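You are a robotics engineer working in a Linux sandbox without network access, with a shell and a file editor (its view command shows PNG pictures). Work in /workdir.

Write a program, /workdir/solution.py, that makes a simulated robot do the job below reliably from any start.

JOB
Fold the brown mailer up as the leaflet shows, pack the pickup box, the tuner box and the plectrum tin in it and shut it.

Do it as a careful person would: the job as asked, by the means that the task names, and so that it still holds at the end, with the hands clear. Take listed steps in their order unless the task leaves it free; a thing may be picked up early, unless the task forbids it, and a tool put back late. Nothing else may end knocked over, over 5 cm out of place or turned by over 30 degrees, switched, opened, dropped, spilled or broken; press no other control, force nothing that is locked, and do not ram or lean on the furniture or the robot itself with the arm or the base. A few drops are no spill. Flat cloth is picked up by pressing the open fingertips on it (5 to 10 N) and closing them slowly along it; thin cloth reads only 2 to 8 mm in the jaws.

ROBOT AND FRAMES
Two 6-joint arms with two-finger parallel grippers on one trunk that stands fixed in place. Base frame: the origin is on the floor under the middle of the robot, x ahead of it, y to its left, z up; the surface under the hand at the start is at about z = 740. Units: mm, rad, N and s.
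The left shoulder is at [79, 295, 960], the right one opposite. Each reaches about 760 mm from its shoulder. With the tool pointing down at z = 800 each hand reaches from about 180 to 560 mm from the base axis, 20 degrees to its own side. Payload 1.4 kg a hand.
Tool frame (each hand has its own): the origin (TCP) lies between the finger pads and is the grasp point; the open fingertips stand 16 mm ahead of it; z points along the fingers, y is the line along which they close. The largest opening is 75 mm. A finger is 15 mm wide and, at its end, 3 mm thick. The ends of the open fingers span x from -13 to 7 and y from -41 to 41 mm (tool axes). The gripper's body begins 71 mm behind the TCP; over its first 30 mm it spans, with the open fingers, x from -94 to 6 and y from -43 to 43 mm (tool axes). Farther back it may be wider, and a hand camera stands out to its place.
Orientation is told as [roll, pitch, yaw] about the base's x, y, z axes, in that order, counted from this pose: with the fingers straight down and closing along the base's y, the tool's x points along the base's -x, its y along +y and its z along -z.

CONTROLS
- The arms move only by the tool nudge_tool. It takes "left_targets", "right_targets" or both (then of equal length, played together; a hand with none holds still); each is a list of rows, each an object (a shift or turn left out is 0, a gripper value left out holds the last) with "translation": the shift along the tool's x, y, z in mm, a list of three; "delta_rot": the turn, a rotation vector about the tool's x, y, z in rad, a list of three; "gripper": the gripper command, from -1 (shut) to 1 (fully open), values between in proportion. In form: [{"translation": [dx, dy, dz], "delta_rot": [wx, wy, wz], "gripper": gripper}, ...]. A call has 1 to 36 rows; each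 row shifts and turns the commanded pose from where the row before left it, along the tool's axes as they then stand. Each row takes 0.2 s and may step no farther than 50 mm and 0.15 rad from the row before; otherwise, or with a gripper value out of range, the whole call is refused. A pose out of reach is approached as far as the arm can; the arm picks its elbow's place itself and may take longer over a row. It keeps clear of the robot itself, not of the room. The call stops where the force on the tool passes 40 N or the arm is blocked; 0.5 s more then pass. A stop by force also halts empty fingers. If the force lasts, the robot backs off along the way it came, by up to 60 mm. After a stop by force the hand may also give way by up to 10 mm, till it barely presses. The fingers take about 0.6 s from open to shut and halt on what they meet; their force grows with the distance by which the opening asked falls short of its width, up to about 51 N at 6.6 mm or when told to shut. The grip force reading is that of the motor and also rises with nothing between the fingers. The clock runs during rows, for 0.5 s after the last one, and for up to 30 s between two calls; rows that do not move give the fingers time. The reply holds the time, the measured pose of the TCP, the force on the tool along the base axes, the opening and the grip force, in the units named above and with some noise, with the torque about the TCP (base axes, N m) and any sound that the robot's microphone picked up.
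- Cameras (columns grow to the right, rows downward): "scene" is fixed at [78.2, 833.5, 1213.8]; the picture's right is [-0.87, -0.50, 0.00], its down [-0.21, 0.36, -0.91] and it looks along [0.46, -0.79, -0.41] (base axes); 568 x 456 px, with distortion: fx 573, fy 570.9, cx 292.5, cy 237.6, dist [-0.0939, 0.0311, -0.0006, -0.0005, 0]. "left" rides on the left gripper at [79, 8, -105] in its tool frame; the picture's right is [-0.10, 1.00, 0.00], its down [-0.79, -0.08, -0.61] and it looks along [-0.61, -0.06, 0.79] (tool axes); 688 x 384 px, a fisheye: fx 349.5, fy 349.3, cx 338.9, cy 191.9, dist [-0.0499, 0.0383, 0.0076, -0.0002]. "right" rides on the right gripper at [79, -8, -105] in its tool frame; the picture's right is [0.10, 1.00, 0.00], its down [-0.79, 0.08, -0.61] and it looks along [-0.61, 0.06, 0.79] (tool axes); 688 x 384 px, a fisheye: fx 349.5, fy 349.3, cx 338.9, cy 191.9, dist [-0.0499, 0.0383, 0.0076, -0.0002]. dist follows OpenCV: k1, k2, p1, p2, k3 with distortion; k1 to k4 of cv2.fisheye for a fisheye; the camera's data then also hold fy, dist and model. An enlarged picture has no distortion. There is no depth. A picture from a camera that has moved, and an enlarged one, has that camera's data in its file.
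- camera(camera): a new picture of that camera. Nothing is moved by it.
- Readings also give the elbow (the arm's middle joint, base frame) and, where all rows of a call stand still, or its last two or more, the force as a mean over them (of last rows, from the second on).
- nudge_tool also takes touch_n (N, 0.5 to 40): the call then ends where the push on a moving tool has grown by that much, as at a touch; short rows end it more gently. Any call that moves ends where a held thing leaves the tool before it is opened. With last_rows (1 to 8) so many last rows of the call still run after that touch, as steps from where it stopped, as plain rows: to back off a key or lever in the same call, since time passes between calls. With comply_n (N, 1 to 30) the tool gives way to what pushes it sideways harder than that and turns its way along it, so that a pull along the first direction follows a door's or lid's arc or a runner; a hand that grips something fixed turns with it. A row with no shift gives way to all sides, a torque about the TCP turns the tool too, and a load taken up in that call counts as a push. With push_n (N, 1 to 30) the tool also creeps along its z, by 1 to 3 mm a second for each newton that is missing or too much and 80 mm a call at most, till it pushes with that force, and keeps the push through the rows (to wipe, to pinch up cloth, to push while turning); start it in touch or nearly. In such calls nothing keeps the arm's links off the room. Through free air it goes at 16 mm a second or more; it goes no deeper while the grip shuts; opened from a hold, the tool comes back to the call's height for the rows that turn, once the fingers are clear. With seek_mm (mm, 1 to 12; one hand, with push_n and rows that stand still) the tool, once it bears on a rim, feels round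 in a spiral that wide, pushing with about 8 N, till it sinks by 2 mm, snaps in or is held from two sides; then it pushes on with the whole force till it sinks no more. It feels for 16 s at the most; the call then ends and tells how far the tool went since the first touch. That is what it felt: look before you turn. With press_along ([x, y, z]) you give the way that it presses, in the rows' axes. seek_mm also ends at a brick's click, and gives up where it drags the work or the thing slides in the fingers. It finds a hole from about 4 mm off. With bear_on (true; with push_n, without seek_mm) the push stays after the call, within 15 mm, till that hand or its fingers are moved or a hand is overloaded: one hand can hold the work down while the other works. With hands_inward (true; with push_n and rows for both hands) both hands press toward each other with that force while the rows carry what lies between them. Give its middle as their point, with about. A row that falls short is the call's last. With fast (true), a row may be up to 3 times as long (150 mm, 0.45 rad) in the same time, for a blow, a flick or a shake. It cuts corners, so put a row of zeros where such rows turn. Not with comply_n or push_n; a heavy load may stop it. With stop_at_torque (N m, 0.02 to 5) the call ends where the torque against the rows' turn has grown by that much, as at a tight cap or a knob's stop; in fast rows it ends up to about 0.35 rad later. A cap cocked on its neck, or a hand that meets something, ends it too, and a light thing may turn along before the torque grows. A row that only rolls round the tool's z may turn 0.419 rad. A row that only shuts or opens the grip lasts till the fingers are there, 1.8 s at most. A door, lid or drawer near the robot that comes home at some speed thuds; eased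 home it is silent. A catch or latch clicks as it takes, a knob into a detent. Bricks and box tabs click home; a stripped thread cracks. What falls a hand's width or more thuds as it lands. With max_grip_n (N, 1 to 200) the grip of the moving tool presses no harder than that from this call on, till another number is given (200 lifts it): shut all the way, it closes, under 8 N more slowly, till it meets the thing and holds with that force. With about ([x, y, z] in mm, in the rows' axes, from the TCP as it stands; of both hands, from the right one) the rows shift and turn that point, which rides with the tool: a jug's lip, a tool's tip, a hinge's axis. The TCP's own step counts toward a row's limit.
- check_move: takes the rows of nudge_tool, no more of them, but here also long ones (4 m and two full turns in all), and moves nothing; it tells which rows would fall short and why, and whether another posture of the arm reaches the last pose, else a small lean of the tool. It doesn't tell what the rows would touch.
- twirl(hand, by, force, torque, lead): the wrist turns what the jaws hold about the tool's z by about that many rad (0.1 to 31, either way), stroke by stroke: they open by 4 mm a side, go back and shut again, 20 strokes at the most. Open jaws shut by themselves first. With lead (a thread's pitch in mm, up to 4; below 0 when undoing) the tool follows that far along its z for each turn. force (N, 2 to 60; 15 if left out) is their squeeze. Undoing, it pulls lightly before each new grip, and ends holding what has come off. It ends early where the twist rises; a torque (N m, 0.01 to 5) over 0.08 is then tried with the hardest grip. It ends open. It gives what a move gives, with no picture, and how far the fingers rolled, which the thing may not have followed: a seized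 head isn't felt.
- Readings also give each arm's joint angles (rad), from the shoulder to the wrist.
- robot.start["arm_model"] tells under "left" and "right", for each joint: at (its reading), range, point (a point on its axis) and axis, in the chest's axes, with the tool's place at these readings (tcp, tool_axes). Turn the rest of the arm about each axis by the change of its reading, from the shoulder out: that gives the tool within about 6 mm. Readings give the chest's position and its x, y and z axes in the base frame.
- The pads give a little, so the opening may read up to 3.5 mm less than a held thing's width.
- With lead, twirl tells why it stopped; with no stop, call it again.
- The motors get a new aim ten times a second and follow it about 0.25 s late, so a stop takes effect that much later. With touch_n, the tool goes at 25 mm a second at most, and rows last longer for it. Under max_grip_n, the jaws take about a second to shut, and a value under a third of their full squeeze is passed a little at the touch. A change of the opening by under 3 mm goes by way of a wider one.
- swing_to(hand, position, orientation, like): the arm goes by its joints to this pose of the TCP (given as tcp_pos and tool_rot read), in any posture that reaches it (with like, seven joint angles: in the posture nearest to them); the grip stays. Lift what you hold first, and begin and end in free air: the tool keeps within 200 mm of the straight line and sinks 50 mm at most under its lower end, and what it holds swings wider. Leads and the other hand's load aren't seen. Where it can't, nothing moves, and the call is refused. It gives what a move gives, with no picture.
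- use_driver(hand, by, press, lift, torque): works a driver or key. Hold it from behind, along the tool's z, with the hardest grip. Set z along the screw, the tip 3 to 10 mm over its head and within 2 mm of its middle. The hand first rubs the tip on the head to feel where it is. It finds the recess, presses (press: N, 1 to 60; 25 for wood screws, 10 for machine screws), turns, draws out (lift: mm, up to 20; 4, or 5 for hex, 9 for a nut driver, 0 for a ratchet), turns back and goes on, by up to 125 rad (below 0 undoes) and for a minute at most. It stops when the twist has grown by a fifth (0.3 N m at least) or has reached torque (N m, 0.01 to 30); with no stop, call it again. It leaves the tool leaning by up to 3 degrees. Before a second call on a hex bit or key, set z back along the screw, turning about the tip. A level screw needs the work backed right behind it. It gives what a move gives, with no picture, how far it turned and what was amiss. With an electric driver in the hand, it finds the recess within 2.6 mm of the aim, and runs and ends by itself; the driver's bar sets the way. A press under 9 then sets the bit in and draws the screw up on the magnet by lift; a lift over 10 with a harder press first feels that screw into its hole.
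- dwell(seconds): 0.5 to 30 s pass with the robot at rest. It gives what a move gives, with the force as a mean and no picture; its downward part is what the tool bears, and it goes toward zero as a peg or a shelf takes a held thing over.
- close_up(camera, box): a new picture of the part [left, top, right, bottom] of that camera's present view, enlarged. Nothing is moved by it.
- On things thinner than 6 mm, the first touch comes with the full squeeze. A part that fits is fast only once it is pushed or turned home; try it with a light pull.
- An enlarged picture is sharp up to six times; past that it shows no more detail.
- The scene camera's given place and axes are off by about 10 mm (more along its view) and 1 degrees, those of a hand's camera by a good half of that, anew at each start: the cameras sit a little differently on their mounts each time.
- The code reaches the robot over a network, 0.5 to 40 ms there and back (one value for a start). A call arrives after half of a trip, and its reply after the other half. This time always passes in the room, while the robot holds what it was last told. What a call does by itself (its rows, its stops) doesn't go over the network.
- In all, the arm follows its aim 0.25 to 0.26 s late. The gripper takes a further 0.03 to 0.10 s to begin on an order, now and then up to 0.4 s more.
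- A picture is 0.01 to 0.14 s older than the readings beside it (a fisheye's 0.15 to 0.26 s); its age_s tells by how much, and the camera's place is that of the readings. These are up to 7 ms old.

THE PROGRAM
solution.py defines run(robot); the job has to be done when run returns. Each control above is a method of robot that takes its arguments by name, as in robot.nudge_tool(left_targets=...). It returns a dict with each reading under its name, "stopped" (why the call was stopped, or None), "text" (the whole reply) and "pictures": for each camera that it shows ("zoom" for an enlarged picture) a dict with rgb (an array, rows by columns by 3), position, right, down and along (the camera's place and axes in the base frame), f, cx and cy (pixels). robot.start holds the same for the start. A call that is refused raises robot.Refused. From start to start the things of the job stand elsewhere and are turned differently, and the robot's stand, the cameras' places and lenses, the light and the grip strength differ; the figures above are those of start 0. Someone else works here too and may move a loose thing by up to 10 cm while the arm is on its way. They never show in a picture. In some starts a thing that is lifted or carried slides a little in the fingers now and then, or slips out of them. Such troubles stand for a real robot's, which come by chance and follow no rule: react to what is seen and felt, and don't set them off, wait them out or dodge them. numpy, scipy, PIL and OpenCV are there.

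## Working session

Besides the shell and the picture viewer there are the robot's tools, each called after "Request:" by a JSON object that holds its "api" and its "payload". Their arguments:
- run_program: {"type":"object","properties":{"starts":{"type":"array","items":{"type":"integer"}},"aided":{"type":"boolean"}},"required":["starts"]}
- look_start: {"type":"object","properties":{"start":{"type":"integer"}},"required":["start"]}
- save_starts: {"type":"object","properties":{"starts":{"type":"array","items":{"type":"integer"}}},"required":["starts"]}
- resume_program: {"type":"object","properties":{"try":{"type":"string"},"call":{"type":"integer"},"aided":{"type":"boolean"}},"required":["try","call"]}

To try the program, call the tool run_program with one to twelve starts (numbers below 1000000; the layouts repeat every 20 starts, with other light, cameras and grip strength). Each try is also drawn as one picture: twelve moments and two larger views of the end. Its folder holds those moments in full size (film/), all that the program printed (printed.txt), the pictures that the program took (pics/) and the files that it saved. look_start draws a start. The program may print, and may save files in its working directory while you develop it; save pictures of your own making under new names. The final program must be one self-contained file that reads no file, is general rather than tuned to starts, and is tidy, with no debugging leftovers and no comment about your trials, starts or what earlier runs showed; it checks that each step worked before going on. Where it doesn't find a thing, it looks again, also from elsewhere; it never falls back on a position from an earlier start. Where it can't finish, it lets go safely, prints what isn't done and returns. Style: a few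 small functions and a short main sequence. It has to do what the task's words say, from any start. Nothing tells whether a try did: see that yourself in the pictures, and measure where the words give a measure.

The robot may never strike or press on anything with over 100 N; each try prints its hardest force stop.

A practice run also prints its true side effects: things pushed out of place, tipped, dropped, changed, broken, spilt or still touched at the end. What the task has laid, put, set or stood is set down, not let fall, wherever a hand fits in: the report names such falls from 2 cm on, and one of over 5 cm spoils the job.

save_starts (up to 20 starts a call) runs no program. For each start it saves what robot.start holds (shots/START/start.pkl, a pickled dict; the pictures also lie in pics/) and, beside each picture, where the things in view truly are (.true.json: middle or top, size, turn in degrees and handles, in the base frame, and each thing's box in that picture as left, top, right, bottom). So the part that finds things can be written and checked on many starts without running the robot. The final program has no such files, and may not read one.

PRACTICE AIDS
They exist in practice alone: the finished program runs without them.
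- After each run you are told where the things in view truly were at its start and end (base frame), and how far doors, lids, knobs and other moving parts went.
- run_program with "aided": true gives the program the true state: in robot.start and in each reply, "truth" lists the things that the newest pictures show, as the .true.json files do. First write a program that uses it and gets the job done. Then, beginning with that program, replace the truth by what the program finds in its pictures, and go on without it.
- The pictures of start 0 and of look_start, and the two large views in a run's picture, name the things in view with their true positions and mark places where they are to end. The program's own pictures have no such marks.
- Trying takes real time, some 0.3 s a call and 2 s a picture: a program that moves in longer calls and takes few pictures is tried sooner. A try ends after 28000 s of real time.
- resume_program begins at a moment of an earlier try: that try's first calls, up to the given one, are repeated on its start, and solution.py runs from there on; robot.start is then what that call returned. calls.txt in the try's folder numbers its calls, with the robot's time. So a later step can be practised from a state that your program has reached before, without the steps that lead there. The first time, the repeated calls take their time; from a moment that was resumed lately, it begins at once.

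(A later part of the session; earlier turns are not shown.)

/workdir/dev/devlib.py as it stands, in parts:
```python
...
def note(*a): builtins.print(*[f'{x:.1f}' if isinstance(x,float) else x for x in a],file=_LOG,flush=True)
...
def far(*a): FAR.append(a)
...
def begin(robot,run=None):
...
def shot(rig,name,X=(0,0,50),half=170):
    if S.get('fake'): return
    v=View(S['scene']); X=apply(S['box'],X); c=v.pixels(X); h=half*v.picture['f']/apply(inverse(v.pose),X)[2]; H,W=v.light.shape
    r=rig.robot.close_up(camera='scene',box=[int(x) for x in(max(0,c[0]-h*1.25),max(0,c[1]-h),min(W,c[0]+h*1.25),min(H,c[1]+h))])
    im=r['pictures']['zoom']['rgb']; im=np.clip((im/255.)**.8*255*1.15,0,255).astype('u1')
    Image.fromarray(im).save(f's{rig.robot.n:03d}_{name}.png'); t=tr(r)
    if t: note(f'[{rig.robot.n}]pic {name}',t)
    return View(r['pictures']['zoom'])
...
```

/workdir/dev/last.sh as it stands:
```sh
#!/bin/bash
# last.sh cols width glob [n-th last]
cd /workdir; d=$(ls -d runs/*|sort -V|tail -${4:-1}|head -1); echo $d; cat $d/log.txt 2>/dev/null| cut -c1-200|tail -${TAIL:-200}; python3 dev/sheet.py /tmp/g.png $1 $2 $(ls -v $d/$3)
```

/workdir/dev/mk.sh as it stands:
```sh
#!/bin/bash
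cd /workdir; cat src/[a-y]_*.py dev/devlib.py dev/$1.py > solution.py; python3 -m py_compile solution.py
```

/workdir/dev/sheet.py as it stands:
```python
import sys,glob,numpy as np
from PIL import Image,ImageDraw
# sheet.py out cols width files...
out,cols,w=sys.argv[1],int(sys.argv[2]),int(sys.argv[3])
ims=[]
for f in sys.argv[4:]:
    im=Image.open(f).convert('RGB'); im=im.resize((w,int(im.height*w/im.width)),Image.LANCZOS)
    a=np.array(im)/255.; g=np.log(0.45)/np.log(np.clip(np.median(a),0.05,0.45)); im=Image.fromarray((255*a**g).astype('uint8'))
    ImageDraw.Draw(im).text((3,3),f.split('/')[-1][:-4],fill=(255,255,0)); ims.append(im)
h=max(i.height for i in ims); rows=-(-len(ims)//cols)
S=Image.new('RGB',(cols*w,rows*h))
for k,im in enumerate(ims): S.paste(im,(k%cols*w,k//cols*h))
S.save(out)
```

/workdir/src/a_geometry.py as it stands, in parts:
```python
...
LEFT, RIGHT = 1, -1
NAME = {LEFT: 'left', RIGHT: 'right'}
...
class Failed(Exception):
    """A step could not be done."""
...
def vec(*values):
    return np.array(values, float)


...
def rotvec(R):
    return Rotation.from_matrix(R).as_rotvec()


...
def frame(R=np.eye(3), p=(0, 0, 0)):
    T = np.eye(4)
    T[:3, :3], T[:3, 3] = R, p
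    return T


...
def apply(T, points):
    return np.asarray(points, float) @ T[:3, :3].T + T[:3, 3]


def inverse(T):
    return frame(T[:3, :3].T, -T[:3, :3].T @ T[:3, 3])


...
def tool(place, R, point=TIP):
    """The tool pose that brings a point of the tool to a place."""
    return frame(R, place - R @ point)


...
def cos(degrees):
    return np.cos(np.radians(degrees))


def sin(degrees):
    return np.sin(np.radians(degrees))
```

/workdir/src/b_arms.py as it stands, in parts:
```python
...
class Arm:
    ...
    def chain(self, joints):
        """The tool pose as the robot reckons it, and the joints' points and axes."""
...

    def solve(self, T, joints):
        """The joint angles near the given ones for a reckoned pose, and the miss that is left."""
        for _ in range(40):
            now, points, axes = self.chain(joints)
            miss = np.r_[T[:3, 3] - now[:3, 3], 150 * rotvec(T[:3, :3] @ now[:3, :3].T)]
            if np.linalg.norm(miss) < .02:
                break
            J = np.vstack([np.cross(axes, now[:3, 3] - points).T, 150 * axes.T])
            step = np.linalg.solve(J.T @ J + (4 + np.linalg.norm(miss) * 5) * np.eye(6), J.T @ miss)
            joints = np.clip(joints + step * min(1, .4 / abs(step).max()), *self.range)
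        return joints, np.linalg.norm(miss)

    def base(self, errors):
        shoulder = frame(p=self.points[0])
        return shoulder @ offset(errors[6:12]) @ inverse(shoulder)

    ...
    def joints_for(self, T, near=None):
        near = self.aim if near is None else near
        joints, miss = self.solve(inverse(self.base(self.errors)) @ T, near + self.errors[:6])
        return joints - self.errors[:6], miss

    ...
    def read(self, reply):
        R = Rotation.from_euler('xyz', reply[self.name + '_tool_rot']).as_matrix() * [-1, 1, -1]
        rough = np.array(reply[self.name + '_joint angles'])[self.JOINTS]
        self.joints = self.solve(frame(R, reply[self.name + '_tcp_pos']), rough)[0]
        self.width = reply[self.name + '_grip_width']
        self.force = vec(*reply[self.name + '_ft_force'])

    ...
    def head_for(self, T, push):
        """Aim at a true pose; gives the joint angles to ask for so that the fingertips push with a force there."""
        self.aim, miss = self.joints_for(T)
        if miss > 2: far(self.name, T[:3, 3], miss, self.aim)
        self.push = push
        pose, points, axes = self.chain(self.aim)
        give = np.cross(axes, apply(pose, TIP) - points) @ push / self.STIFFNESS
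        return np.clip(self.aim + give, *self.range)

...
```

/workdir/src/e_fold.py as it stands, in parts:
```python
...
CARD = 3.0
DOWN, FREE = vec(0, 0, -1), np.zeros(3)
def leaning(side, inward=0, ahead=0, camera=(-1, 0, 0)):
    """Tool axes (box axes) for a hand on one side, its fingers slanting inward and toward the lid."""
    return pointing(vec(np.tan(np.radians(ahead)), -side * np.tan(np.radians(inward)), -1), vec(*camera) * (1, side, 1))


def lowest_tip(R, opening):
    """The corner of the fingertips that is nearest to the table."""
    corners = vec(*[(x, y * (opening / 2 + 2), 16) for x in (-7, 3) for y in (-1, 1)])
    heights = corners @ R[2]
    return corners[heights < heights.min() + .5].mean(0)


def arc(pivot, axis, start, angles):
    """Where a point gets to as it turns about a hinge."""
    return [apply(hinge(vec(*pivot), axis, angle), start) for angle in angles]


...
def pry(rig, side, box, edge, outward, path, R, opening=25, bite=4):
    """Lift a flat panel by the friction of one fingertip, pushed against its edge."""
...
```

```bash
cd /workdir && dev/last.sh 2 640 's*_[bp]*.png'
```

```text
runs/019_start4
resumed 36
[39]hold l:-11,45,5 e-1,3,2 F-2,3,16 w45 
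[40]d8 l:-11,45,6 e7,3,3 F3,1,14 w45 
[41]d16 l:-12,45,6 e13,2,3 F3,2,12 w45 
[42]d24 l:-13,45,7 e20,3,4 F3,2,12 w44 
[43]d32 l:-13,45,8 e27,3,5 F6,1,11 w44 
[44]d40 l:-16,45,8 e33,3,5 F6,1,10 w44 bm@349,23,741,2,0
[45]d48 l:-22,44,9 e34,1,5 F6,2,10 w44 bm@344,21,742,2,0
[46]d56 l:-29,43,9 e35,1,5 F5,1,10 w44 bm@340,20,742,2,0
[47]d64 l:-37,42,9 e35,-0,5 F6,1,10 w44 bm@334,19,741,3,0
[48]d72 l:-46,41,9 e34,-1,5 F5,-1,7 w45 bm@327,18,742,4,0
[49]d80 l:-56,41,8 e32,-2,5 F5,2,11 w45 bm@321,17,741,4,0
[50]d88 l:-64,40,8 e32,-2,5 F4,0,8 w44 bm@316,17,742,4,0
[51]d96 l:-72,40,8 e32,-3,5 F5,-0,8 w44 bm@311,16,742,5,0
[52]firm l:-69,39,6 e5,-1,2 F0,1,16 w45 
[54]above r:164,-117,3 e33,4,57 F-17,-7,24 w24 bm@313,17,742,6,0
   FAR 5 right [521.8 -54.9 767.5] 105.2 [ 0.5  1.5  0.4  1.5  1.3 -1.2]
[55]w4 r:173,-104,-8 e43,17,49 F-9,-4,24 w24 bm@321,20,742,11,0
   FAR 3 right [521.8 -54.9 763.5] 105.8 [ 0.5  1.5  0.4  1.5  1.3 -1.2]
[56]w1 r:171,-106,-8 e43,15,51 F1,1,18 w25 
   FAR 3 right [521.8 -54.9 760.5] 106.3 [ 0.5  1.5  0.4  1.5  1.3 -1.2]
[57]w-2 r:170,-106,-8 e43,16,52 F3,1,20 w25 
   FAR 3 right [521.8 -54.9 757.5] 106.9 [ 0.5  1.6  0.4  1.5  1.3 -1.2]
[58]w-5 r:175,-105,-6 e49,18,57 F-9,-2,24 w24 
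   FAR 3 right [521.8 -54.9 754.5] 107.5 [ 0.5  1.6  0.4  1.5  1.3 -1.2]
[59]w-8 r:170,-106,-10 e45,18,55 F4,0,22 w25 
   FAR 3 right [521.8 -54.9 751.5] 108.1 [ 0.5  1.6  0.4  1.5  1.3 -1.2]
[60]u212 r:171,-105,-9 e45,15,52 F2,1,19 w25 
   FAR 26 right [517.7 -54.  753.5] 102.7 [ 0.5  1.6  0.4  1.5  1.3 -1.2]
[61]u208 r:173,-104,-8 e46,13,51 F1,0,18 w25 
   FAR 25 right [513.6 -53.1 753.5] 97.7 [ 0.5  1.5  0.4  1.5  1.3 -1.2]
[62]u204 r:173,-103,-7 e46,12,49 F2,-1,18 w25 bm@322,20,742,11,0
   FAR 23 right [509.5 -52.3 753.5] 92.5 [ 0.5  1.5  0.4  1.5  1.3 -1.2]
[63]u196 r:174,-102,-8 e46,7,42 F-9,-5,20 w24 bm@321,20,742,11,0
   FAR 22 right [501.3 -50.5 753.5] 81.5 [ 0.5  1.5  0.4  1.5  1.3 -1.2]
[64]u188 r:172,-103,-6 e44,1,37 F2,-2,14 w25 
   FAR 19 right [493.2 -48.8 753.5] 69.6 [ 0.5  1.5  0.4  1.5  1.3 -1.2]
[65]u180 r:172,-102,-6 e42,-5,30 F5,-1,11 w25 
   FAR 16 right [485.  -47.1 753.5] 56.1 [ 0.5  1.5  0.4  1.5  1.3 -1.2]
[66]pic bite bm@321,20,741,11,0
[67]w-2 r:175,-101,-2 e43,-5,31 F5,-2,11 w25 bm@321,20,742,11,0
   FAR 14 right [485.  -46.9 757.5] 55.6 [ 0.5  1.5  0.4  1.5  1.3 -1.2]
[68]w2 r:173,-102,-5 e40,-6,25 F4,-2,11 w25 
   FAR 14 right [485.  -46.9 761.5] 55.1 [ 0.5  1.5  0.4  1.5  1.3 -1.2]
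[69]w5 r:173,-101,-5 e39,-6,23 F3,-2,10 w25 
   FAR 14 right [485.  -46.9 764.5] 54.7 [ 0.5  1.5  0.4  1.5  1.3 -1.2]
[70]w8 r:173,-102,-4 e39,-7,22 F3,-1,9 w25 
   FAR 14 right [485.  -46.9 767.5] 54.5 [ 0.5  1.5  0.4  1.5  1.3 -1.2]
[71]w12 r:175,-101,-2 e39,-6,22 F6,-1,10 w25 
   FAR 14 right [485.  -46.9 771.5] 54.2 [ 0.5  1.5  0.4  1.5  1.3 -1.2]
[72]w16 r:174,-101,-3 e36,-7,18 F1,-3,9 w26 
   FAR 14 right [485.  -46.9 775.5] 54.1 [ 0.5  1.5  0.4  1.5  1.3 -1.2]
[73]w22 r:170,-95,-4 e31,-3,13 F4,-1,6 w26 bm@323,21,742,13,0
   FAR 15 right [485.  -46.9 781.5] 54.1 [ 0.5  1.5  0.4  1.5  1.3 -1.2]
[74]w30 r:162,-93,1 e21,-2,12 F-2,-2,8 w25 
   FAR 15 right [485.  -46.9 789.5] 54.6 [ 0.5  1.4  0.4  1.5  1.3 -1.2]
```

View /tmp/g.png

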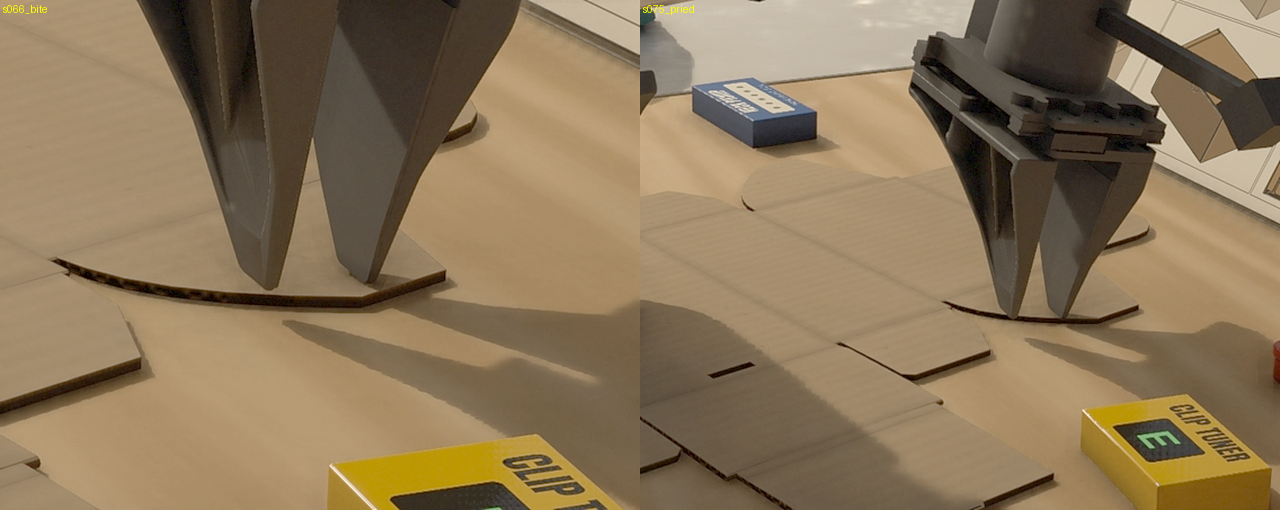

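```bash
cd /workdir && python3 - <<'E'
p='src/b_arms.py'; s=open(p).read()
a=s.index('    def solve('); b=s.index('    def base(')
s=s[:a]+'''    def solve(self, T, joints, limits=(-np.inf, np.inf)):
        """The joint angles near the given ones for a reckoned pose, and the miss that is left."""
        free = np.ones(6)
        for _ in range(40):
            now, points, axes = self.chain(joints)
            miss = np.r_[T[:3, 3] - now[:3, 3], 150 * rotvec(T[:3, :3] @ now[:3, :3].T)]
            J = np.vstack([np.cross(axes, now[:3, 3] - points).T, 150 * axes.T])
            wanted = joints + 1e-6 * np.sign(J.T @ miss)
            J *= np.clip(wanted, *limits) == wanted
            step = np.linalg.solve(J.T @ J + (4 + np.linalg.norm(miss) * 20) * np.eye(6), J.T @ miss)
            if abs(step).max() < 3e-5:
                break
            joints = np.clip(joints + step * min(1, .4 / abs(step).max()), *limits)
        return joints, np.linalg.norm(miss)

'''.replace("        free = np.ones(6)\n","")+s[b:]
s=s.replace("""        joints, miss = self.solve(inverse(self.base(self.errors)) @ T, near + self.errors[:6])
""","""        joints, miss = self.solve(inverse(self.base(self.errors)) @ T, near + self.errors[:6], self.range + self.errors[:6])
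""")
s=s.replace("""        if miss > 2: far(self.name, T[:3, 3], miss, self.aim)
""","""        if miss > 2: far(self.name, T[:3, 3], miss, self.aim)
        if miss > 30 and not S.get('fake'):
            raise Failed(f'the {self.name} hand cannot reach {T[:3, 3].round()}')
""")
open(p,'w').write(s)
p='src/e_fold.py'; s=open(p).read()
a=s.index('def arc(')
s=s[:a]+'''class Crease:
    """A hinge in the box's axes: its middle, the way that its panel runs when unfolded, and the way that it rises."""

    def __init__(self, middle, flat, rising=(0, 0, 1)):
        self.middle, self.flat, self.rising = vec(*middle), vec(*flat), vec(*rising)

    def along(self, angle):
        return self.flat * cos(angle) + self.rising * sin(angle)

    def at(self, angle, reach, behind=CARD / 2):
        """A point on the panel's outer face."""
        return self.middle + reach * self.along(angle) - behind * self.along(angle + 90)

    def force(self, angle, onward, inward=0):
        return onward * self.along(angle + 90) - inward * self.along(angle)


class Hand:
    """A hand that works on the box with one point of its fingers, in the box's axes."""

    def __init__(self, rig, side, box, R, point):
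        self.rig, self.side, self.box, self.R, self.point = rig, side, box, R, vec(*point)

    def at(self, place, force=FREE):
        return self.box @ tool(vec(*place), self.R, self.point), self.box[:3, :3] @ force

    def go(self, *path, **options):
        return self.rig.go(self.side, *path, **options)

    @property
    def place(self):
        return apply(inverse(self.box) @ self.rig[self.side].pose, self.point)


def hold_down(rig, side, box, place, R, opening, force=15):
    """Press the fingertips on the card, so that the other hand can work on it."""
    hand = Hand(rig, side, box, R, lowest_tip(R, opening))
    hand.go((*hand.at((*place, 110)), opening), hand.at((*place, 12)))
    hand.go(hand.at((*place, CARD - 1)), force * DOWN, step=10, tag='hold')


def let_up(rig, side, height=110):
    rig.go(side, FREE, frame(p=(0, 0, 8)) @ rig[side].goal, step=10)
    rig.go(side, frame(p=(0, 0, height)) @ rig[side].goal)


def lowest_pad(R, opening):
    """The lowest point of the edge that ends the lower finger's pad."""
    corners = vec(*[(x, y * opening / 2, 16) for x in (-7, 3) for y in (-1, 1)])
    heights = corners @ R[2]
    return corners[heights < heights.min() + .5].mean(0)


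'''
open(p,'w').write(s)
E
cat > dev/e8.py <<'E'
def run(robot):
    rig=begin(robot,'014_start4'); B=S['box']; s=RIGHT
    hold_down(rig,-s,B,(30,-s*45),leaning(-s,25,0,(0,1,0)),20)
    R=leaning(s,10,30,(0,1,0)); h=Hand(rig,s,B,R,lowest_pad(R,22)); c=Crease((-51.5,s*60,1.5),(-1,0,0))
    h.go((*h.at(c.at(0,78)+(0,0,70)),22),h.at(c.at(0,76)+(0,0,10)),tag='above')
    shot(rig,'above',(-100,s*60,20),90)
    for w in (5,2,-1,-4,-7): h.go(h.at(c.at(0,76)+(0,0,w)),tag=f'w{w}'); note('  ',h.place)
    h.go(h.at(c.at(0,76)+(0,0,1),3*DOWN),h.at(c.at(0,68)+(0,0,1),3*DOWN+c.force(0,0,1.5)),h.at(c.at(0,68)+(0,0,1),3*DOWN+c.force(0,0,6)),step=5,tag='bite'); note('  ',h.place)
    shot(rig,'bite',(-115,s*60,10),40)
    for a,r,t,i in ((0,68,0,6),(3,67.5,1,6),(8,67.5,1.5,6),(15,67.5,1.5,6),(25,67,1.5,5),(40,64,1.5,3),(60,58,2,1),(80,56,2,0),(100,56,2.5,0),(120,56,2.5,0),(140,56,3,0),(145,56,5,0)):
        h.go(h.at(c.at(a,r),c.force(a,t,i)),step=10,tag=f'a{a}'); note('  ',h.place)
        if a in(15,60,145): shot(rig,'fold',(-70,s*40,30),90)
    h.go(h.at(c.at(135,56)),h.at(c.at(100,60)),h.at(c.at(80,60)),h.at(c.at(80,60)+(0,0,50)),step=20,tag='off')
    shot(rig,'off',(0,0,30),170)
E
dev/mk.sh e8 && python3 dev/fake.py 014_start4 36
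```

```text
dry run done [58]off r:-54,-57,116 e-0,-0,0
```

Request:
{"api": "resume_program", "payload": {"try": "014_start4", "call": 36, "aided": true}}

```text
start 4: the program ran to its end; ended at 95 s after 28 calls; force stops 0; side effects: parts mailer is still touched; picture: runs/020_start4/film.png
truly, at the start (base frame, mm): brown mailer middle [350.0, 23.0, 741.0], turned -88.0 degrees; pickup box middle [485.0, 279.0, 749.0], turned 94.0 degrees; brown mailer inside top [354.0, 23.0, 743.0], turned -88.0 degrees; tuner box middle [460.0, -209.0, 748.0], turned -97.0 degrees; plectrum tin middle [578.0, -170.0, 748.0], turned 2.0 degrees; brown mailer right inner wall middle [355.0, -173.0, 741.0], turned to -0.0 degrees (shut 90.0, open 0.0); brown mailer right wall top middle [354.0, -137.0, 741.0], turned to -0.0 degrees (shut 90.0, open 0.0); brown mailer right outer wall middle [353.0, -99.0, 741.0], turned to -0.0 degrees (shut 90.0, open 0.0); red plug middle [383.0, -325.0, 747.0], turned -90.0 degrees; brown mailer right front ear middle [269.0, -87.0, 741.0], turned to -0.0 degrees (shut 90.0, open 0.0); brown mailer right back ear middle [437.0, -82.0, 741.0], turned to 0.0 degrees (shut 90.0, open 0.0); brown mailer left front ear middle [263.0, 128.0, 741.0], turned to -0.0 degrees (shut 90.0, open 0.0); red patch lead middle [284.0, -355.0, 743.0]; brown mailer front wall middle [265.0, 21.0, 741.0], turned to 0.0 degrees (shut 90.0, open 0.0); red plug middle [383.0, -385.0, 747.0], turned -90.0 degrees; brown mailer left outer wall middle [346.0, 146.0, 741.0], turned to -0.0 degrees (shut 90.0, open 0.0)
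truly, at the end (base frame, mm): brown mailer middle [350.0, 23.0, 741.0], turned -88.0 degrees; pickup box middle [485.0, 279.0, 749.0], turned 94.0 degrees; brown mailer inside top [354.0, 23.0, 743.0], turned -88.0 degrees; tuner box middle [460.0, -209.0, 748.0], turned -97.0 degrees; plectrum tin middle [578.0, -170.0, 748.0], turned 2.0 degrees; brown mailer back wall middle [435.0, 26.0, 741.0], turned to 0.0 degrees (shut 90.0, open 0.0); brown mailer left back ear middle [431.0, 133.0, 742.0], turned to 0.0 degrees (shut 90.0, open 0.0); brown mailer left outer wall middle [346.0, 146.0, 742.0], turned to 0.0 degrees (shut 90.0, open 0.0); brown mailer left wall top middle [345.0, 183.0, 742.0], turned to -0.0 degrees (shut 90.0, open 0.0); brown mailer front wall middle [265.0, 21.0, 742.0], turned to -0.0 degrees (shut 90.0, open 0.0); brown mailer left front ear middle [263.0, 128.0, 742.0], turned to 0.0 degrees (shut 90.0, open 0.0); brown mailer right front ear middle [269.0, -87.0, 742.0], turned to -0.0 degrees (shut 90.0, open 0.0); brown mailer left lid wing middle [516.0, 130.0, 742.0], turned to 0.0 degrees (shut 90.0, open 0.0); brown mailer lid middle [519.0, 28.0, 742.0], turned to -0.0 degrees (shut 90.0, open 0.0); brown mailer left inner wall middle [344.0, 219.0, 742.0], turned to -0.0 degrees (shut 90.0, open 0.0); brown mailer right outer wall middle [353.0, -99.0, 742.0], turned to 0.0 degrees (shut 90.0, open 0.0)
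truly, parts that move: brown mailer right inner wall turns from 90 (shut) to 0 (open) degrees: -0 at the start, -0 to -0 on the way, -0 at the end; brown mailer right wall top turns from 90 (shut) to 0 (open) degrees: -0 at the start, -0 to -0 on the way, -0 at the end; brown mailer right outer wall turns from 90 (shut) to 0 (open) degrees: -0 at the start, -0 to -0 on the way, 0 at the end; brown mailer right front ear turns from 90 (shut) to 0 (open) degrees: -0 at the start, -0 to -0 on the way, -0 at the end; brown mailer right back ear turns from 90 (shut) to 0 (open) degrees: 0 at the start, 0 to 0 on the way, 0 at the end; brown mailer left front ear turns from 90 (shut) to 0 (open) degrees: -0 at the start, -0 to -0 on the way, 0 at the end; brown mailer front wall turns from 90 (shut) to 0 (open) degrees: 0 at the start, 0 to 0 on the way, -0 at the end; brown mailer left outer wall turns from 90 (shut) to 0 (open) degrees: -0 at the start, -0 to -0 on the way, 0 at the end
```

```bash
cd /workdir && dev/last.sh 3 560 's[0-9]*.png'
```

```text
runs/020_start4
resumed 36
[38]hold l:30,45,5 e-0,2,2 F2,1,16 w20 
[39]above r:-120,-57,77 e0,0,0 F0,-1,1 w22 
   STOP None ["right hand out of reach, approached as far as the arm can: row 15 (row 15: the arm would meet the robot's body; short by 29.0 mm and 0.0 rad)"]
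[41]w5 r:-119,-56,75 e0,0,0 F0,-1,0 w22 
   STOP None ["right hand out of reach, approached as far as the arm can: row 1 (row 1: the arm would meet the robot's body; short by 30.0 mm and 0.0 rad)"]
   [-128.7  -58.6   69.2]
[42]w2 r:-119,-56,75 e0,0,0 F-1,-1,0 w22 
   STOP None ["right hand out of reach, approached as far as the arm can: row 1 (row 1: the arm would meet the robot's body; short by 36.0 mm and 0.0 rad)"]
   [-128.7  -58.7   69.2]
[43]w-1 r:-119,-56,75 e0,0,0 F0,-0,1 w22 
   STOP None ["right hand out of reach, approached as far as the arm can: row 1 (row 1: the arm would meet the robot's body; short by 36.0 mm and 0.0 rad)"]
   [-128.7  -58.7   69.2]
[44]w-4 r:-119,-56,75 e0,0,0 F0,-0,-0 w22 
   STOP None ["right hand out of reach, approached as far as the arm can: row 1 (row 1: the arm would meet the robot's body; short by 37.0 mm and 0.0 rad)"]
   [-128.7  -58.7   69.2]
[45]w-7 r:-119,-56,75 e0,0,0 F0,0,1 w22 
   STOP None ["right hand out of reach, approached as far as the arm can: row 1 (row 1: the arm would meet the robot's body; short by 38.0 mm and 0.0 rad)"]
   [-128.7  -58.7   69.2]
[46]bite r:-119,-56,75 e0,0,0 F-0,-1,0 w22 
   STOP None ["right hand out of reach, approached as far as the arm can: row 1 (row 1: the arm would meet the robot's body; short by 5.0 mm and 0.0 rad)"]
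   [-128.7  -58.7   69.2]
[48]a0 r:-119,-56,75 e0,0,0 F0,-0,0 w22 
   STOP None ["right hand out of reach, approached as far as the arm can: row 1 (row 1: the arm would meet the robot's body; short by 8.0 mm and 0.017 rad)"]
   [-128.7  -58.7   69.1]
[49]a3 r:-119,-56,75 e0,0,0 F1,-1,1 w22 
   STOP None ["right hand out of reach, approached as far as the arm can: row 1 (row 1: the arm would meet the robot's body; short by 8.0 mm and 0.017 rad)"]
   [-128.7  -58.7   69.1]
[50]a8 r:-119,-56,75 e0,0,0 F-0,-1,0 w22 
   STOP None ["right hand out of reach, approached as far as the arm can: row 1 (row 1: the arm would meet the robot's body; short by 7.0 mm and 0.017 rad)"]
   [-128.7  -58.7   69.1]
[51]a15 r:-119,-56,75 e0,0,0 F0,-0,1 w22 
   STOP None ["right hand out of reach, approached as far as the arm can: row 1 (row 1: the arm would meet the robot's body; short by 8.0 mm and 0.017 rad)"]
   [-128.7  -58.7   69.1]
[53]a25 r:-119,-56,75 e0,0,0 F0,-0,1 w22 
   STOP None ["right hand out of reach, approached as far as the arm can: row 1 (row 1: the arm would meet the robot's body; short by 8.0 mm and 0.017 rad)"]
   [-128.7  -58.7   69.1]
[54]a40 r:-82,-57,54 e9,0,6 F-1,-0,1 w22 
   [-91.4 -59.5  47.3]
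[55]a60 r:-64,-56,62 e8,1,5 F-1,-0,-1 w22 
   [-73.2 -59.1  55.5]
[57]a80 r:-45,-54,70 e8,3,7 F-1,0,2 w22 
   [-53.6 -56.5  63.7]
[58]a100 r:-26,-56,70 e7,1,6 F-2,-1,1 w22 
   [-35.2 -59.2  63.3]
[59]a120 r:-11,-58,59 e4,-1,3 F-2,-2,0 w22 
   [-20.5 -60.7  53.3]
[60]a140 r:-2,-59,47 e-2,-2,2 F-6,-6,4 w22 
   [-11.6 -62.4  41.1]
[61]a145 r:-2,-60,46 e-5,-3,5 F-8,-4,8 w22 
   [-11.1 -62.8  40.1]
[63]off r:-54,-57,116 e-0,0,0 F1,2,-1 w22 
```

View /tmp/g.png

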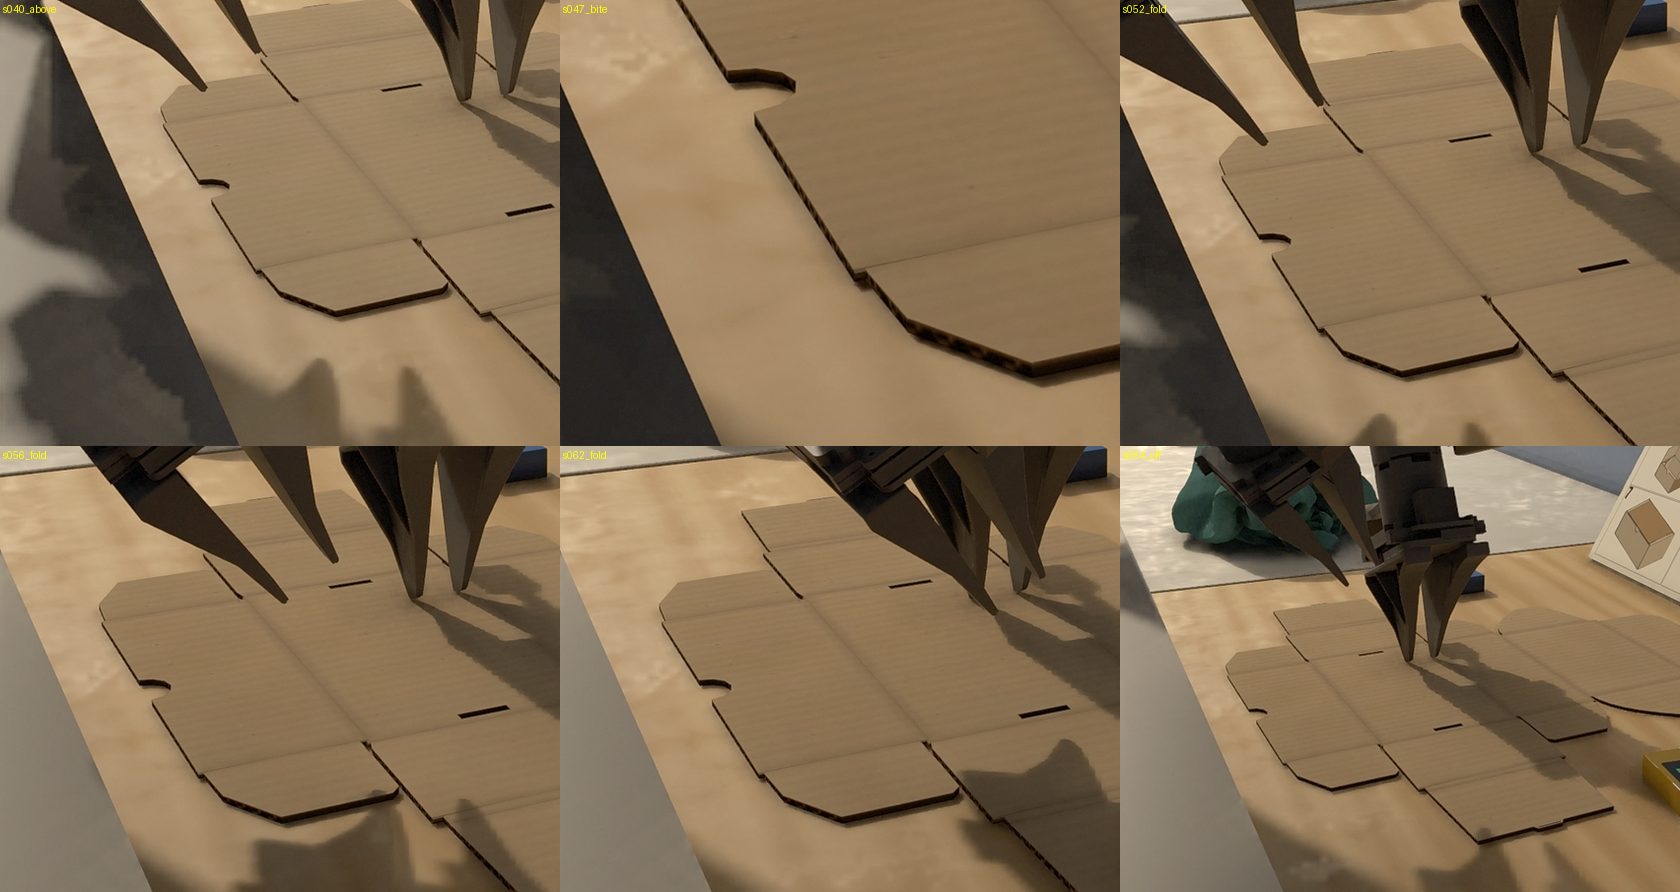

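```bash
cd /workdir && cat > dev/e9.py <<'E'
import re
def probe(rig,s,poses):
    a=rig[s]; prev=a.chain(a.sent)[0]; rows=[]
    for T in poses:
        st=inverse(prev)@T; rows.append({'translation':st[:3,3].tolist(),'delta_rot':rotvec(st[:3,:3]).tolist()}); prev=T
    r=rig.robot.check_move(**{NAME[s]+'_targets':rows}); return r['text']
def run(robot):
    rig=begin(robot,'014_start4'); s=RIGHT; out=[]; first=True
    for cam,op in (((0,1,0),22),((-1,0,0),0)):
      rig.go(s,op)
      for inw,ah in ((0,0),(25,0),(25,15),(25,30),(45,0),(45,20)):
        R=leaning(s,inw,ah,cam); line=[]
        for z in (742,810):
          for y in (0,-60,-120,-180):
            xs=np.arange(380,100,-10); P=[tool(vec(380,y,900),R)]+[tool(vec(x,y,z),R) for x in xs]
            t=probe(rig,s,P)
            if first: note(t); first=False
            m=[int(k) for k in re.findall(r"row (\d+): the arm would meet",t)]; o=[int(k) for k in re.findall(r"row (\d+):",t)]
            line.append(f"{xs[max(min(m)-3,0)] if m else '-'}{'' if o and m and min(o)==min(m) else '?'}"); out.append((cam,op,inw,ah,z,y,t))
        note(cam,inw,ah,*line)
    pickle.dump(out,open('probe.pkl','wb'))
E
dev/mk.sh e9
```

```text
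(no output)
```

Request:
{"api": "resume_program", "payload": {"try": "014_start4", "call": 36}}

```text
start 4: the program ran to its end; ended at 70 s after 98 calls; force stops 0; side effects: none; picture: runs/021_start4/film.png
truly, at the start (base frame, mm): brown mailer middle [350.0, 23.0, 741.0], turned -88.0 degrees; pickup box middle [485.0, 279.0, 749.0], turned 94.0 degrees; brown mailer inside top [354.0, 23.0, 743.0], turned -88.0 degrees; tuner box middle [460.0, -209.0, 748.0], turned -97.0 degrees; plectrum tin middle [578.0, -170.0, 748.0], turned 2.0 degrees; brown mailer right inner wall middle [355.0, -173.0, 741.0], turned to -0.0 degrees (shut 90.0, open 0.0); brown mailer right wall top middle [354.0, -137.0, 741.0], turned to -0.0 degrees (shut 90.0, open 0.0); brown mailer right outer wall middle [353.0, -99.0, 741.0], turned to -0.0 degrees (shut 90.0, open 0.0); red plug middle [383.0, -325.0, 747.0], turned -90.0 degrees; brown mailer right front ear middle [269.0, -87.0, 741.0], turned to -0.0 degrees (shut 90.0, open 0.0); brown mailer right back ear middle [437.0, -82.0, 741.0], turned to 0.0 degrees (shut 90.0, open 0.0); brown mailer left front ear middle [263.0, 128.0, 741.0], turned to -0.0 degrees (shut 90.0, open 0.0); red patch lead middle [284.0, -355.0, 743.0]; brown mailer front wall middle [265.0, 21.0, 741.0], turned to 0.0 degrees (shut 90.0, open 0.0); red plug middle [383.0, -385.0, 747.0], turned -90.0 degrees; brown mailer left outer wall middle [346.0, 146.0, 741.0], turned to -0.0 degrees (shut 90.0, open 0.0)
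truly, at the end (base frame, mm): brown mailer middle [350.0, 23.0, 741.0], turned -88.0 degrees; pickup box middle [485.0, 279.0, 749.0], turned 94.0 degrees; brown mailer inside top [354.0, 23.0, 743.0], turned -88.0 degrees; tuner box middle [460.0, -209.0, 748.0], turned -97.0 degrees; plectrum tin middle [578.0, -170.0, 748.0], turned 2.0 degrees; red patch lead middle [284.0, -355.0, 743.0]; red plug middle [383.0, -325.0, 747.0], turned -90.0 degrees; brown mailer left inner wall middle [344.0, 219.0, 741.0], turned to -0.0 degrees (shut 90.0, open 0.0); red plug middle [383.0, -385.0, 747.0], turned -90.0 degrees; brown mailer left wall top middle [345.0, 183.0, 741.0], turned to -0.0 degrees (shut 90.0, open 0.0); brown mailer right inner wall middle [355.0, -173.0, 741.0], turned to -0.0 degrees (shut 90.0, open 0.0); yellow plug middle [373.0, -445.0, 745.0], turned -90.0 degrees; brown mailer left outer wall middle [346.0, 146.0, 741.0], turned to -0.0 degrees (shut 90.0, open 0.0); brown mailer left front ear middle [263.0, 128.0, 741.0], turned to -0.0 degrees (shut 90.0, open 0.0); yellow power lead middle [284.0, -475.0, 743.0]; brown mailer right wall top middle [354.0, -137.0, 741.0], turned to -0.0 degrees (shut 90.0, open 0.0)
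truly, parts that move: brown mailer right inner wall turns from 90 (shut) to 0 (open) degrees: -0 at the start, -0 to -0 on the way, -0 at the end; brown mailer right wall top turns from 90 (shut) to 0 (open) degrees: -0 at the start, -0 to -0 on the way, -0 at the end; brown mailer right outer wall turns from 90 (shut) to 0 (open) degrees: -0 at the start, -0 to -0 on the way, -0 at the end; brown mailer right front ear turns from 90 (shut) to 0 (open) degrees: -0 at the start, -0 to -0 on the way, -0 at the end; brown mailer right back ear turns from 90 (shut) to 0 (open) degrees: 0 at the start, 0 to 0 on the way, 0 at the end; brown mailer left front ear turns from 90 (shut) to 0 (open) degrees: -0 at the start, -0 to -0 on the way, -0 at the end; brown mailer front wall turns from 90 (shut) to 0 (open) degrees: 0 at the start, 0 to 0 on the way, 0 at the end; brown mailer left outer wall turns from 90 (shut) to 0 (open) degrees: -0 at the start, -0 to -0 on the way, -0 at the end
```

```bash
cd /workdir && cut -c1-900 runs/021_start4/log.txt; ls runs/021_start4/film
```

```text
resumed 36
right hand would fall short: row 20, 21, 22, 23, 24, 25, 26, 27, 28, 29 (row 20: the arm would meet the robot's body; short by 8.0 mm and 0.0 rad; no clear posture reaches the last pose from here)
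(0, 1, 0) 0 0 210 210 210 210 190 190 190 190
(0, 1, 0) 25 0 210 210 210 210 200 200 200 200
(0, 1, 0) 25 15 240 240 240 240 210 210 210 210
(0, 1, 0) 25 30 270 270 270 -? 240 240 240 240
(0, 1, 0) 45 0 210 210 210 210 200 200 200 200
(0, 1, 0) 45 20 250 250 250 -? 220 220 220 -?
(-1, 0, 0) 0 0 170 170 170 180 170 170 170 170
(-1, 0, 0) 25 0 260 260 260 260 170 170 170 200
(-1, 0, 0) 25 15 300 300 300 300 190 190 190 210
(-1, 0, 0) 25 30 320 320 320 320 210 200 210 260
(-1, 0, 0) 45 0 270 270 270 270 170 170 190 200
(-1, 0, 0) 45 20 300 300 300 300 200 200 230 240
00_64s.png
01_64s.png
02_64s.png
03_69s.png
04_69s.png
05_69s.png
06_69s.png
07_69s.png
08_69s.png
09_70s.png
10_70s.png
11_70s.png
```

```bash
cd /workdir
python3 - <<'E'
p='/workdir/src/e_fold.py'; s=open(p).read()
s+='''def pry(rig, side, box, edge, path, ahead=0):
    """Lift a flat panel by its outer edge: one fingertip pushes against it and rises."""
    R = leaning(side, 45, ahead)
    hand, inward = Hand(rig, side, box, R, lowest_pad(R, 22)), vec(0, -side, 0)
    start = edge - 8 * inward
    hand.go((*hand.at(start + (0, 0, 70)), 22), hand.at(start + (0, 0, 10)), tag='above'); note('  ', hand.place)
    hand.go(hand.at(start), 5 * DOWN, step=8, tag='down'); note('  ', hand.place)
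    hand.go(hand.at(edge, 5 * DOWN + 3 * inward), hand.at(edge, 4 * DOWN + 6 * inward), step=5, tag='bite'); note('  ', hand.place)
    hand.go(hand.at(edge, 4 * inward), *[hand.at(place, 3 * inward) for place in path], step=8, tag='pried'); note('  ', hand.place)
    return hand


'''
open(p,'w').write(s)
E
cat > dev/e10.py <<'E'
def run(robot):
    rig=begin(robot,'014_start4'); B=S['box']; s=RIGHT
    hold_down(rig,-s,B,(-30,-s*45),leaning(-s,25,0,(0,1,0)),20)
    shot(rig,'hold',(100,0,20),230)
    path=[vec(175,s*135.5,12),vec(173,s*135,30),vec(169,s*133,55),vec(165,s*132,70)]
    h=pry(rig,s,B,vec(175,s*135.5,0),path)
    shot(rig,'pried',(150,s*60,40),130)
    h.go(h.at(path[-1]),h.at(path[-1]+(0,s*25,-10)),tag='let')
    shot(rig,'let',(150,s*60,40),130)
    h=Hand(rig,s,B,leaning(s,45,0),(4,0,16)); c=Crease((51.5,0,1.5),(1,0,0))
    h.go((*h.at((165,s*150,30)),0),h.at((165,s*148,4)),h.at((165,s*122,6)),step=15,tag='under')
    shot(rig,'under',(150,s*60,40),130)
    for a,r,v,t in ((12,110,112,.5),(25,100,95,1),(38,85,78,1.5),(52,68,68,2),(70,58,65,2),(90,55,65,2.5),(110,55,65,3),(125,55,65,3),(140,55,65,4),(145,55,65,6)):
        h.go(h.at(c.at(a,r)+(0,s*v,0),c.force(a,t)),step=12,tag=f'a{a}'); note('  ',h.place)
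        if a in(38,70,110,145): shot(rig,'fold',(60,0,90),170)
    h.go(h.at(c.at(135,55)+(0,s*65,0)),*[h.at(c.at(a,55)+(0,s*65,0)) for a in (110,85,60)],h.at(c.at(60,55)+(0,s*160,40)),step=20,tag='off')
    shot(rig,'off',(60,0,90),170)
E
dev/mk.sh e10 && python3 dev/fake.py 014_start4 36
```

```text
dry run done [55]off r:84,-160,88 e-0,-0,0 
```

Request:
{"api": "resume_program", "payload": {"try": "014_start4", "call": 36, "aided": true}}

```text
start 4: the program ran to its end; ended at 100 s after 28 calls; force stops 0; side effects: parts mailer is still touched; picture: runs/022_start4/film.png
truly, at the start (base frame, mm): brown mailer middle [350.0, 23.0, 741.0], turned -88.0 degrees; pickup box middle [485.0, 279.0, 749.0], turned 94.0 degrees; brown mailer inside top [354.0, 23.0, 743.0], turned -88.0 degrees; tuner box middle [460.0, -209.0, 748.0], turned -97.0 degrees; plectrum tin middle [578.0, -170.0, 748.0], turned 2.0 degrees; brown mailer right inner wall middle [355.0, -173.0, 741.0], turned to -0.0 degrees (shut 90.0, open 0.0); brown mailer right wall top middle [354.0, -137.0, 741.0], turned to -0.0 degrees (shut 90.0, open 0.0); brown mailer right outer wall middle [353.0, -99.0, 741.0], turned to -0.0 degrees (shut 90.0, open 0.0); red plug middle [383.0, -325.0, 747.0], turned -90.0 degrees; brown mailer right front ear middle [269.0, -87.0, 741.0], turned to -0.0 degrees (shut 90.0, open 0.0); brown mailer right back ear middle [437.0, -82.0, 741.0], turned to 0.0 degrees (shut 90.0, open 0.0); brown mailer left front ear middle [263.0, 128.0, 741.0], turned to -0.0 degrees (shut 90.0, open 0.0); red patch lead middle [284.0, -355.0, 743.0]; brown mailer front wall middle [265.0, 21.0, 741.0], turned to 0.0 degrees (shut 90.0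, open 0.0); red plug middle [383.0, -385.0, 747.0], turned -90.0 degrees; brown mailer left outer wall middle [346.0, 146.0, 741.0], turned to -0.0 degrees (shut 90.0, open 0.0)
truly, at the end (base frame, mm): brown mailer middle [350.0, 24.0, 741.0], turned -88.0 degrees; pickup box middle [485.0, 279.0, 749.0], turned 94.0 degrees; brown mailer inside top [354.0, 24.0, 743.0], turned -88.0 degrees; tuner box middle [460.0, -209.0, 748.0], turned -97.0 degrees; plectrum tin middle [578.0, -170.0, 748.0], turned 2.0 degrees; brown mailer front wall middle [265.0, 20.0, 742.0], turned to 0.1 degrees (shut 90.0, open 0.0); brown mailer left outer wall middle [346.0, 146.0, 742.0], turned to 0.0 degrees (shut 90.0, open 0.0); brown mailer left front ear middle [262.0, 128.0, 742.0], turned to 0.1 degrees (shut 90.0, open 0.0); brown mailer left wall top middle [344.0, 183.0, 742.0], turned to -0.0 degrees (shut 90.0, open 0.0); brown mailer right back ear middle [438.0, -81.0, 742.0], turned to -0.0 degrees (shut 90.0, open 0.0); brown mailer right wall top middle [356.0, -136.0, 742.0], turned to -0.0 degrees (shut 90.0, open 0.0); brown mailer back wall middle [436.0, 27.0, 742.0], turned to 0.0 degrees (shut 90.0, open 0.0); brown mailer right inner wall middle [358.0, -172.0, 742.0], turned to -0.0 degrees (shut 90.0, open 0.0); brown mailer left back ear middle [430.0, 134.0, 742.0], turned to 0.0 degrees (shut 90.0, open 0.0); brown mailer right outer wall middle [355.0, -99.0, 742.0], turned to 0.0 degrees (shut 90.0, open 0.0); brown mailer right lid wing middle [523.0, -72.0, 742.0], turned to 1.0 degrees (shut 90.0, open 0.0)
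truly, parts that move: brown mailer right inner wall turns from 90 (shut) to 0 (open) degrees: -0 at the start, -0 to -0 on the way, -0 at the end; brown mailer right wall top turns from 90 (shut) to 0 (open) degrees: -0 at the start, -0 to -0 on the way, -0 at the end; brown mailer right outer wall turns from 90 (shut) to 0 (open) degrees: -0 at the start, -0 to 0.1 on the way, 0 at the end; brown mailer right front ear turns from 90 (shut) to 0 (open) degrees: -0 at the start, -0 to -0 on the way, 0 at the end; brown mailer right back ear turns from 90 (shut) to 0 (open) degrees: 0 at the start, 0 to 0 on the way, -0 at the end; brown mailer left front ear turns from 90 (shut) to 0 (open) degrees: -0 at the start, -0 to 0.1 on the way, 0.1 at the end; brown mailer front wall turns from 90 (shut) to 0 (open) degrees: 0 at the start, 0 to 0.1 on the way, 0.1 at the end; brown mailer left outer wall turns from 90 (shut) to 0 (open) degrees: -0 at the start, -0 to -0 on the way, 0 at the end
```

```bash
cd /workdir && dev/last.sh 3 520 's[0-9]*.png'
```

```text
runs/022_start4
resumed 36
[38]hold l:-30,45,5 e-0,3,2 F-0,2,17 w20 
[40]above r:176,-136,21 e3,0,3 F-3,0,1 w22 
   [ 178.1 -143.4   13.4]
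[41]down r:176,-138,9 e3,-2,2 F4,0,4 w22 
   [ 177.8 -145.5    1.5]
[42]bite r:175,-122,11 e2,5,3 F0,-4,3 w22 bm@350,24,741,2,0
   [ 177.2 -130.     2.8]
[43]pried r:162,-114,81 e-0,10,3 F2,-0,-1 w22 
   [ 164.6 -121.    73. ]
[45]let r:164,-148,71 e1,1,3 F-3,1,0 w22 
[47]under r:168,-122,7 e-1,-0,2 F-2,-0,-0 w0 
[49]a12 r:163,-112,25 e-0,0,2 F2,-1,-1 w0 
   [ 159.1 -111.6   24.6]
[50]a25 r:145,-93,45 e-2,2,2 F-5,-0,0 w0 
   [140.6 -93.1  44.9]
[51]a38 r:119,-75,56 e-4,3,3 F-1,-0,-0 w0 
   [114.9 -74.9  55.8]
[53]a52 r:88,-66,60 e-10,2,5 F5,1,-2 w0 
   [ 84.4 -66.3  59.7]
[54]a70 r:63,-66,56 e-13,-1,0 F3,1,-2 w0 
   [ 59.  -65.7  56.1]
[56]a90 r:40,-67,52 e-16,-1,-5 F3,-1,-1 w0 
   [ 36.1 -66.6  52.3]
[57]a110 r:17,-69,46 e-20,-4,-8 F2,-0,-1 w0 
   [ 13.3 -68.9  46.1]
[59]a125 r:5,-71,36 e-19,-6,-11 F1,-0,0 w0 
   [  0.7 -70.9  36.7]
[60]a140 r:-9,-73,24 e-22,-7,-13 F2,0,-0 w0 
   [-13.  -72.8  24.5]
[61]a145 r:-19,-76,16 e-29,-10,-17 F1,0,1 w0 
   [-23.1 -75.6  16.6]
[63]off r:84,-160,86 e-0,0,-3 F1,-1,-0 w0 
```

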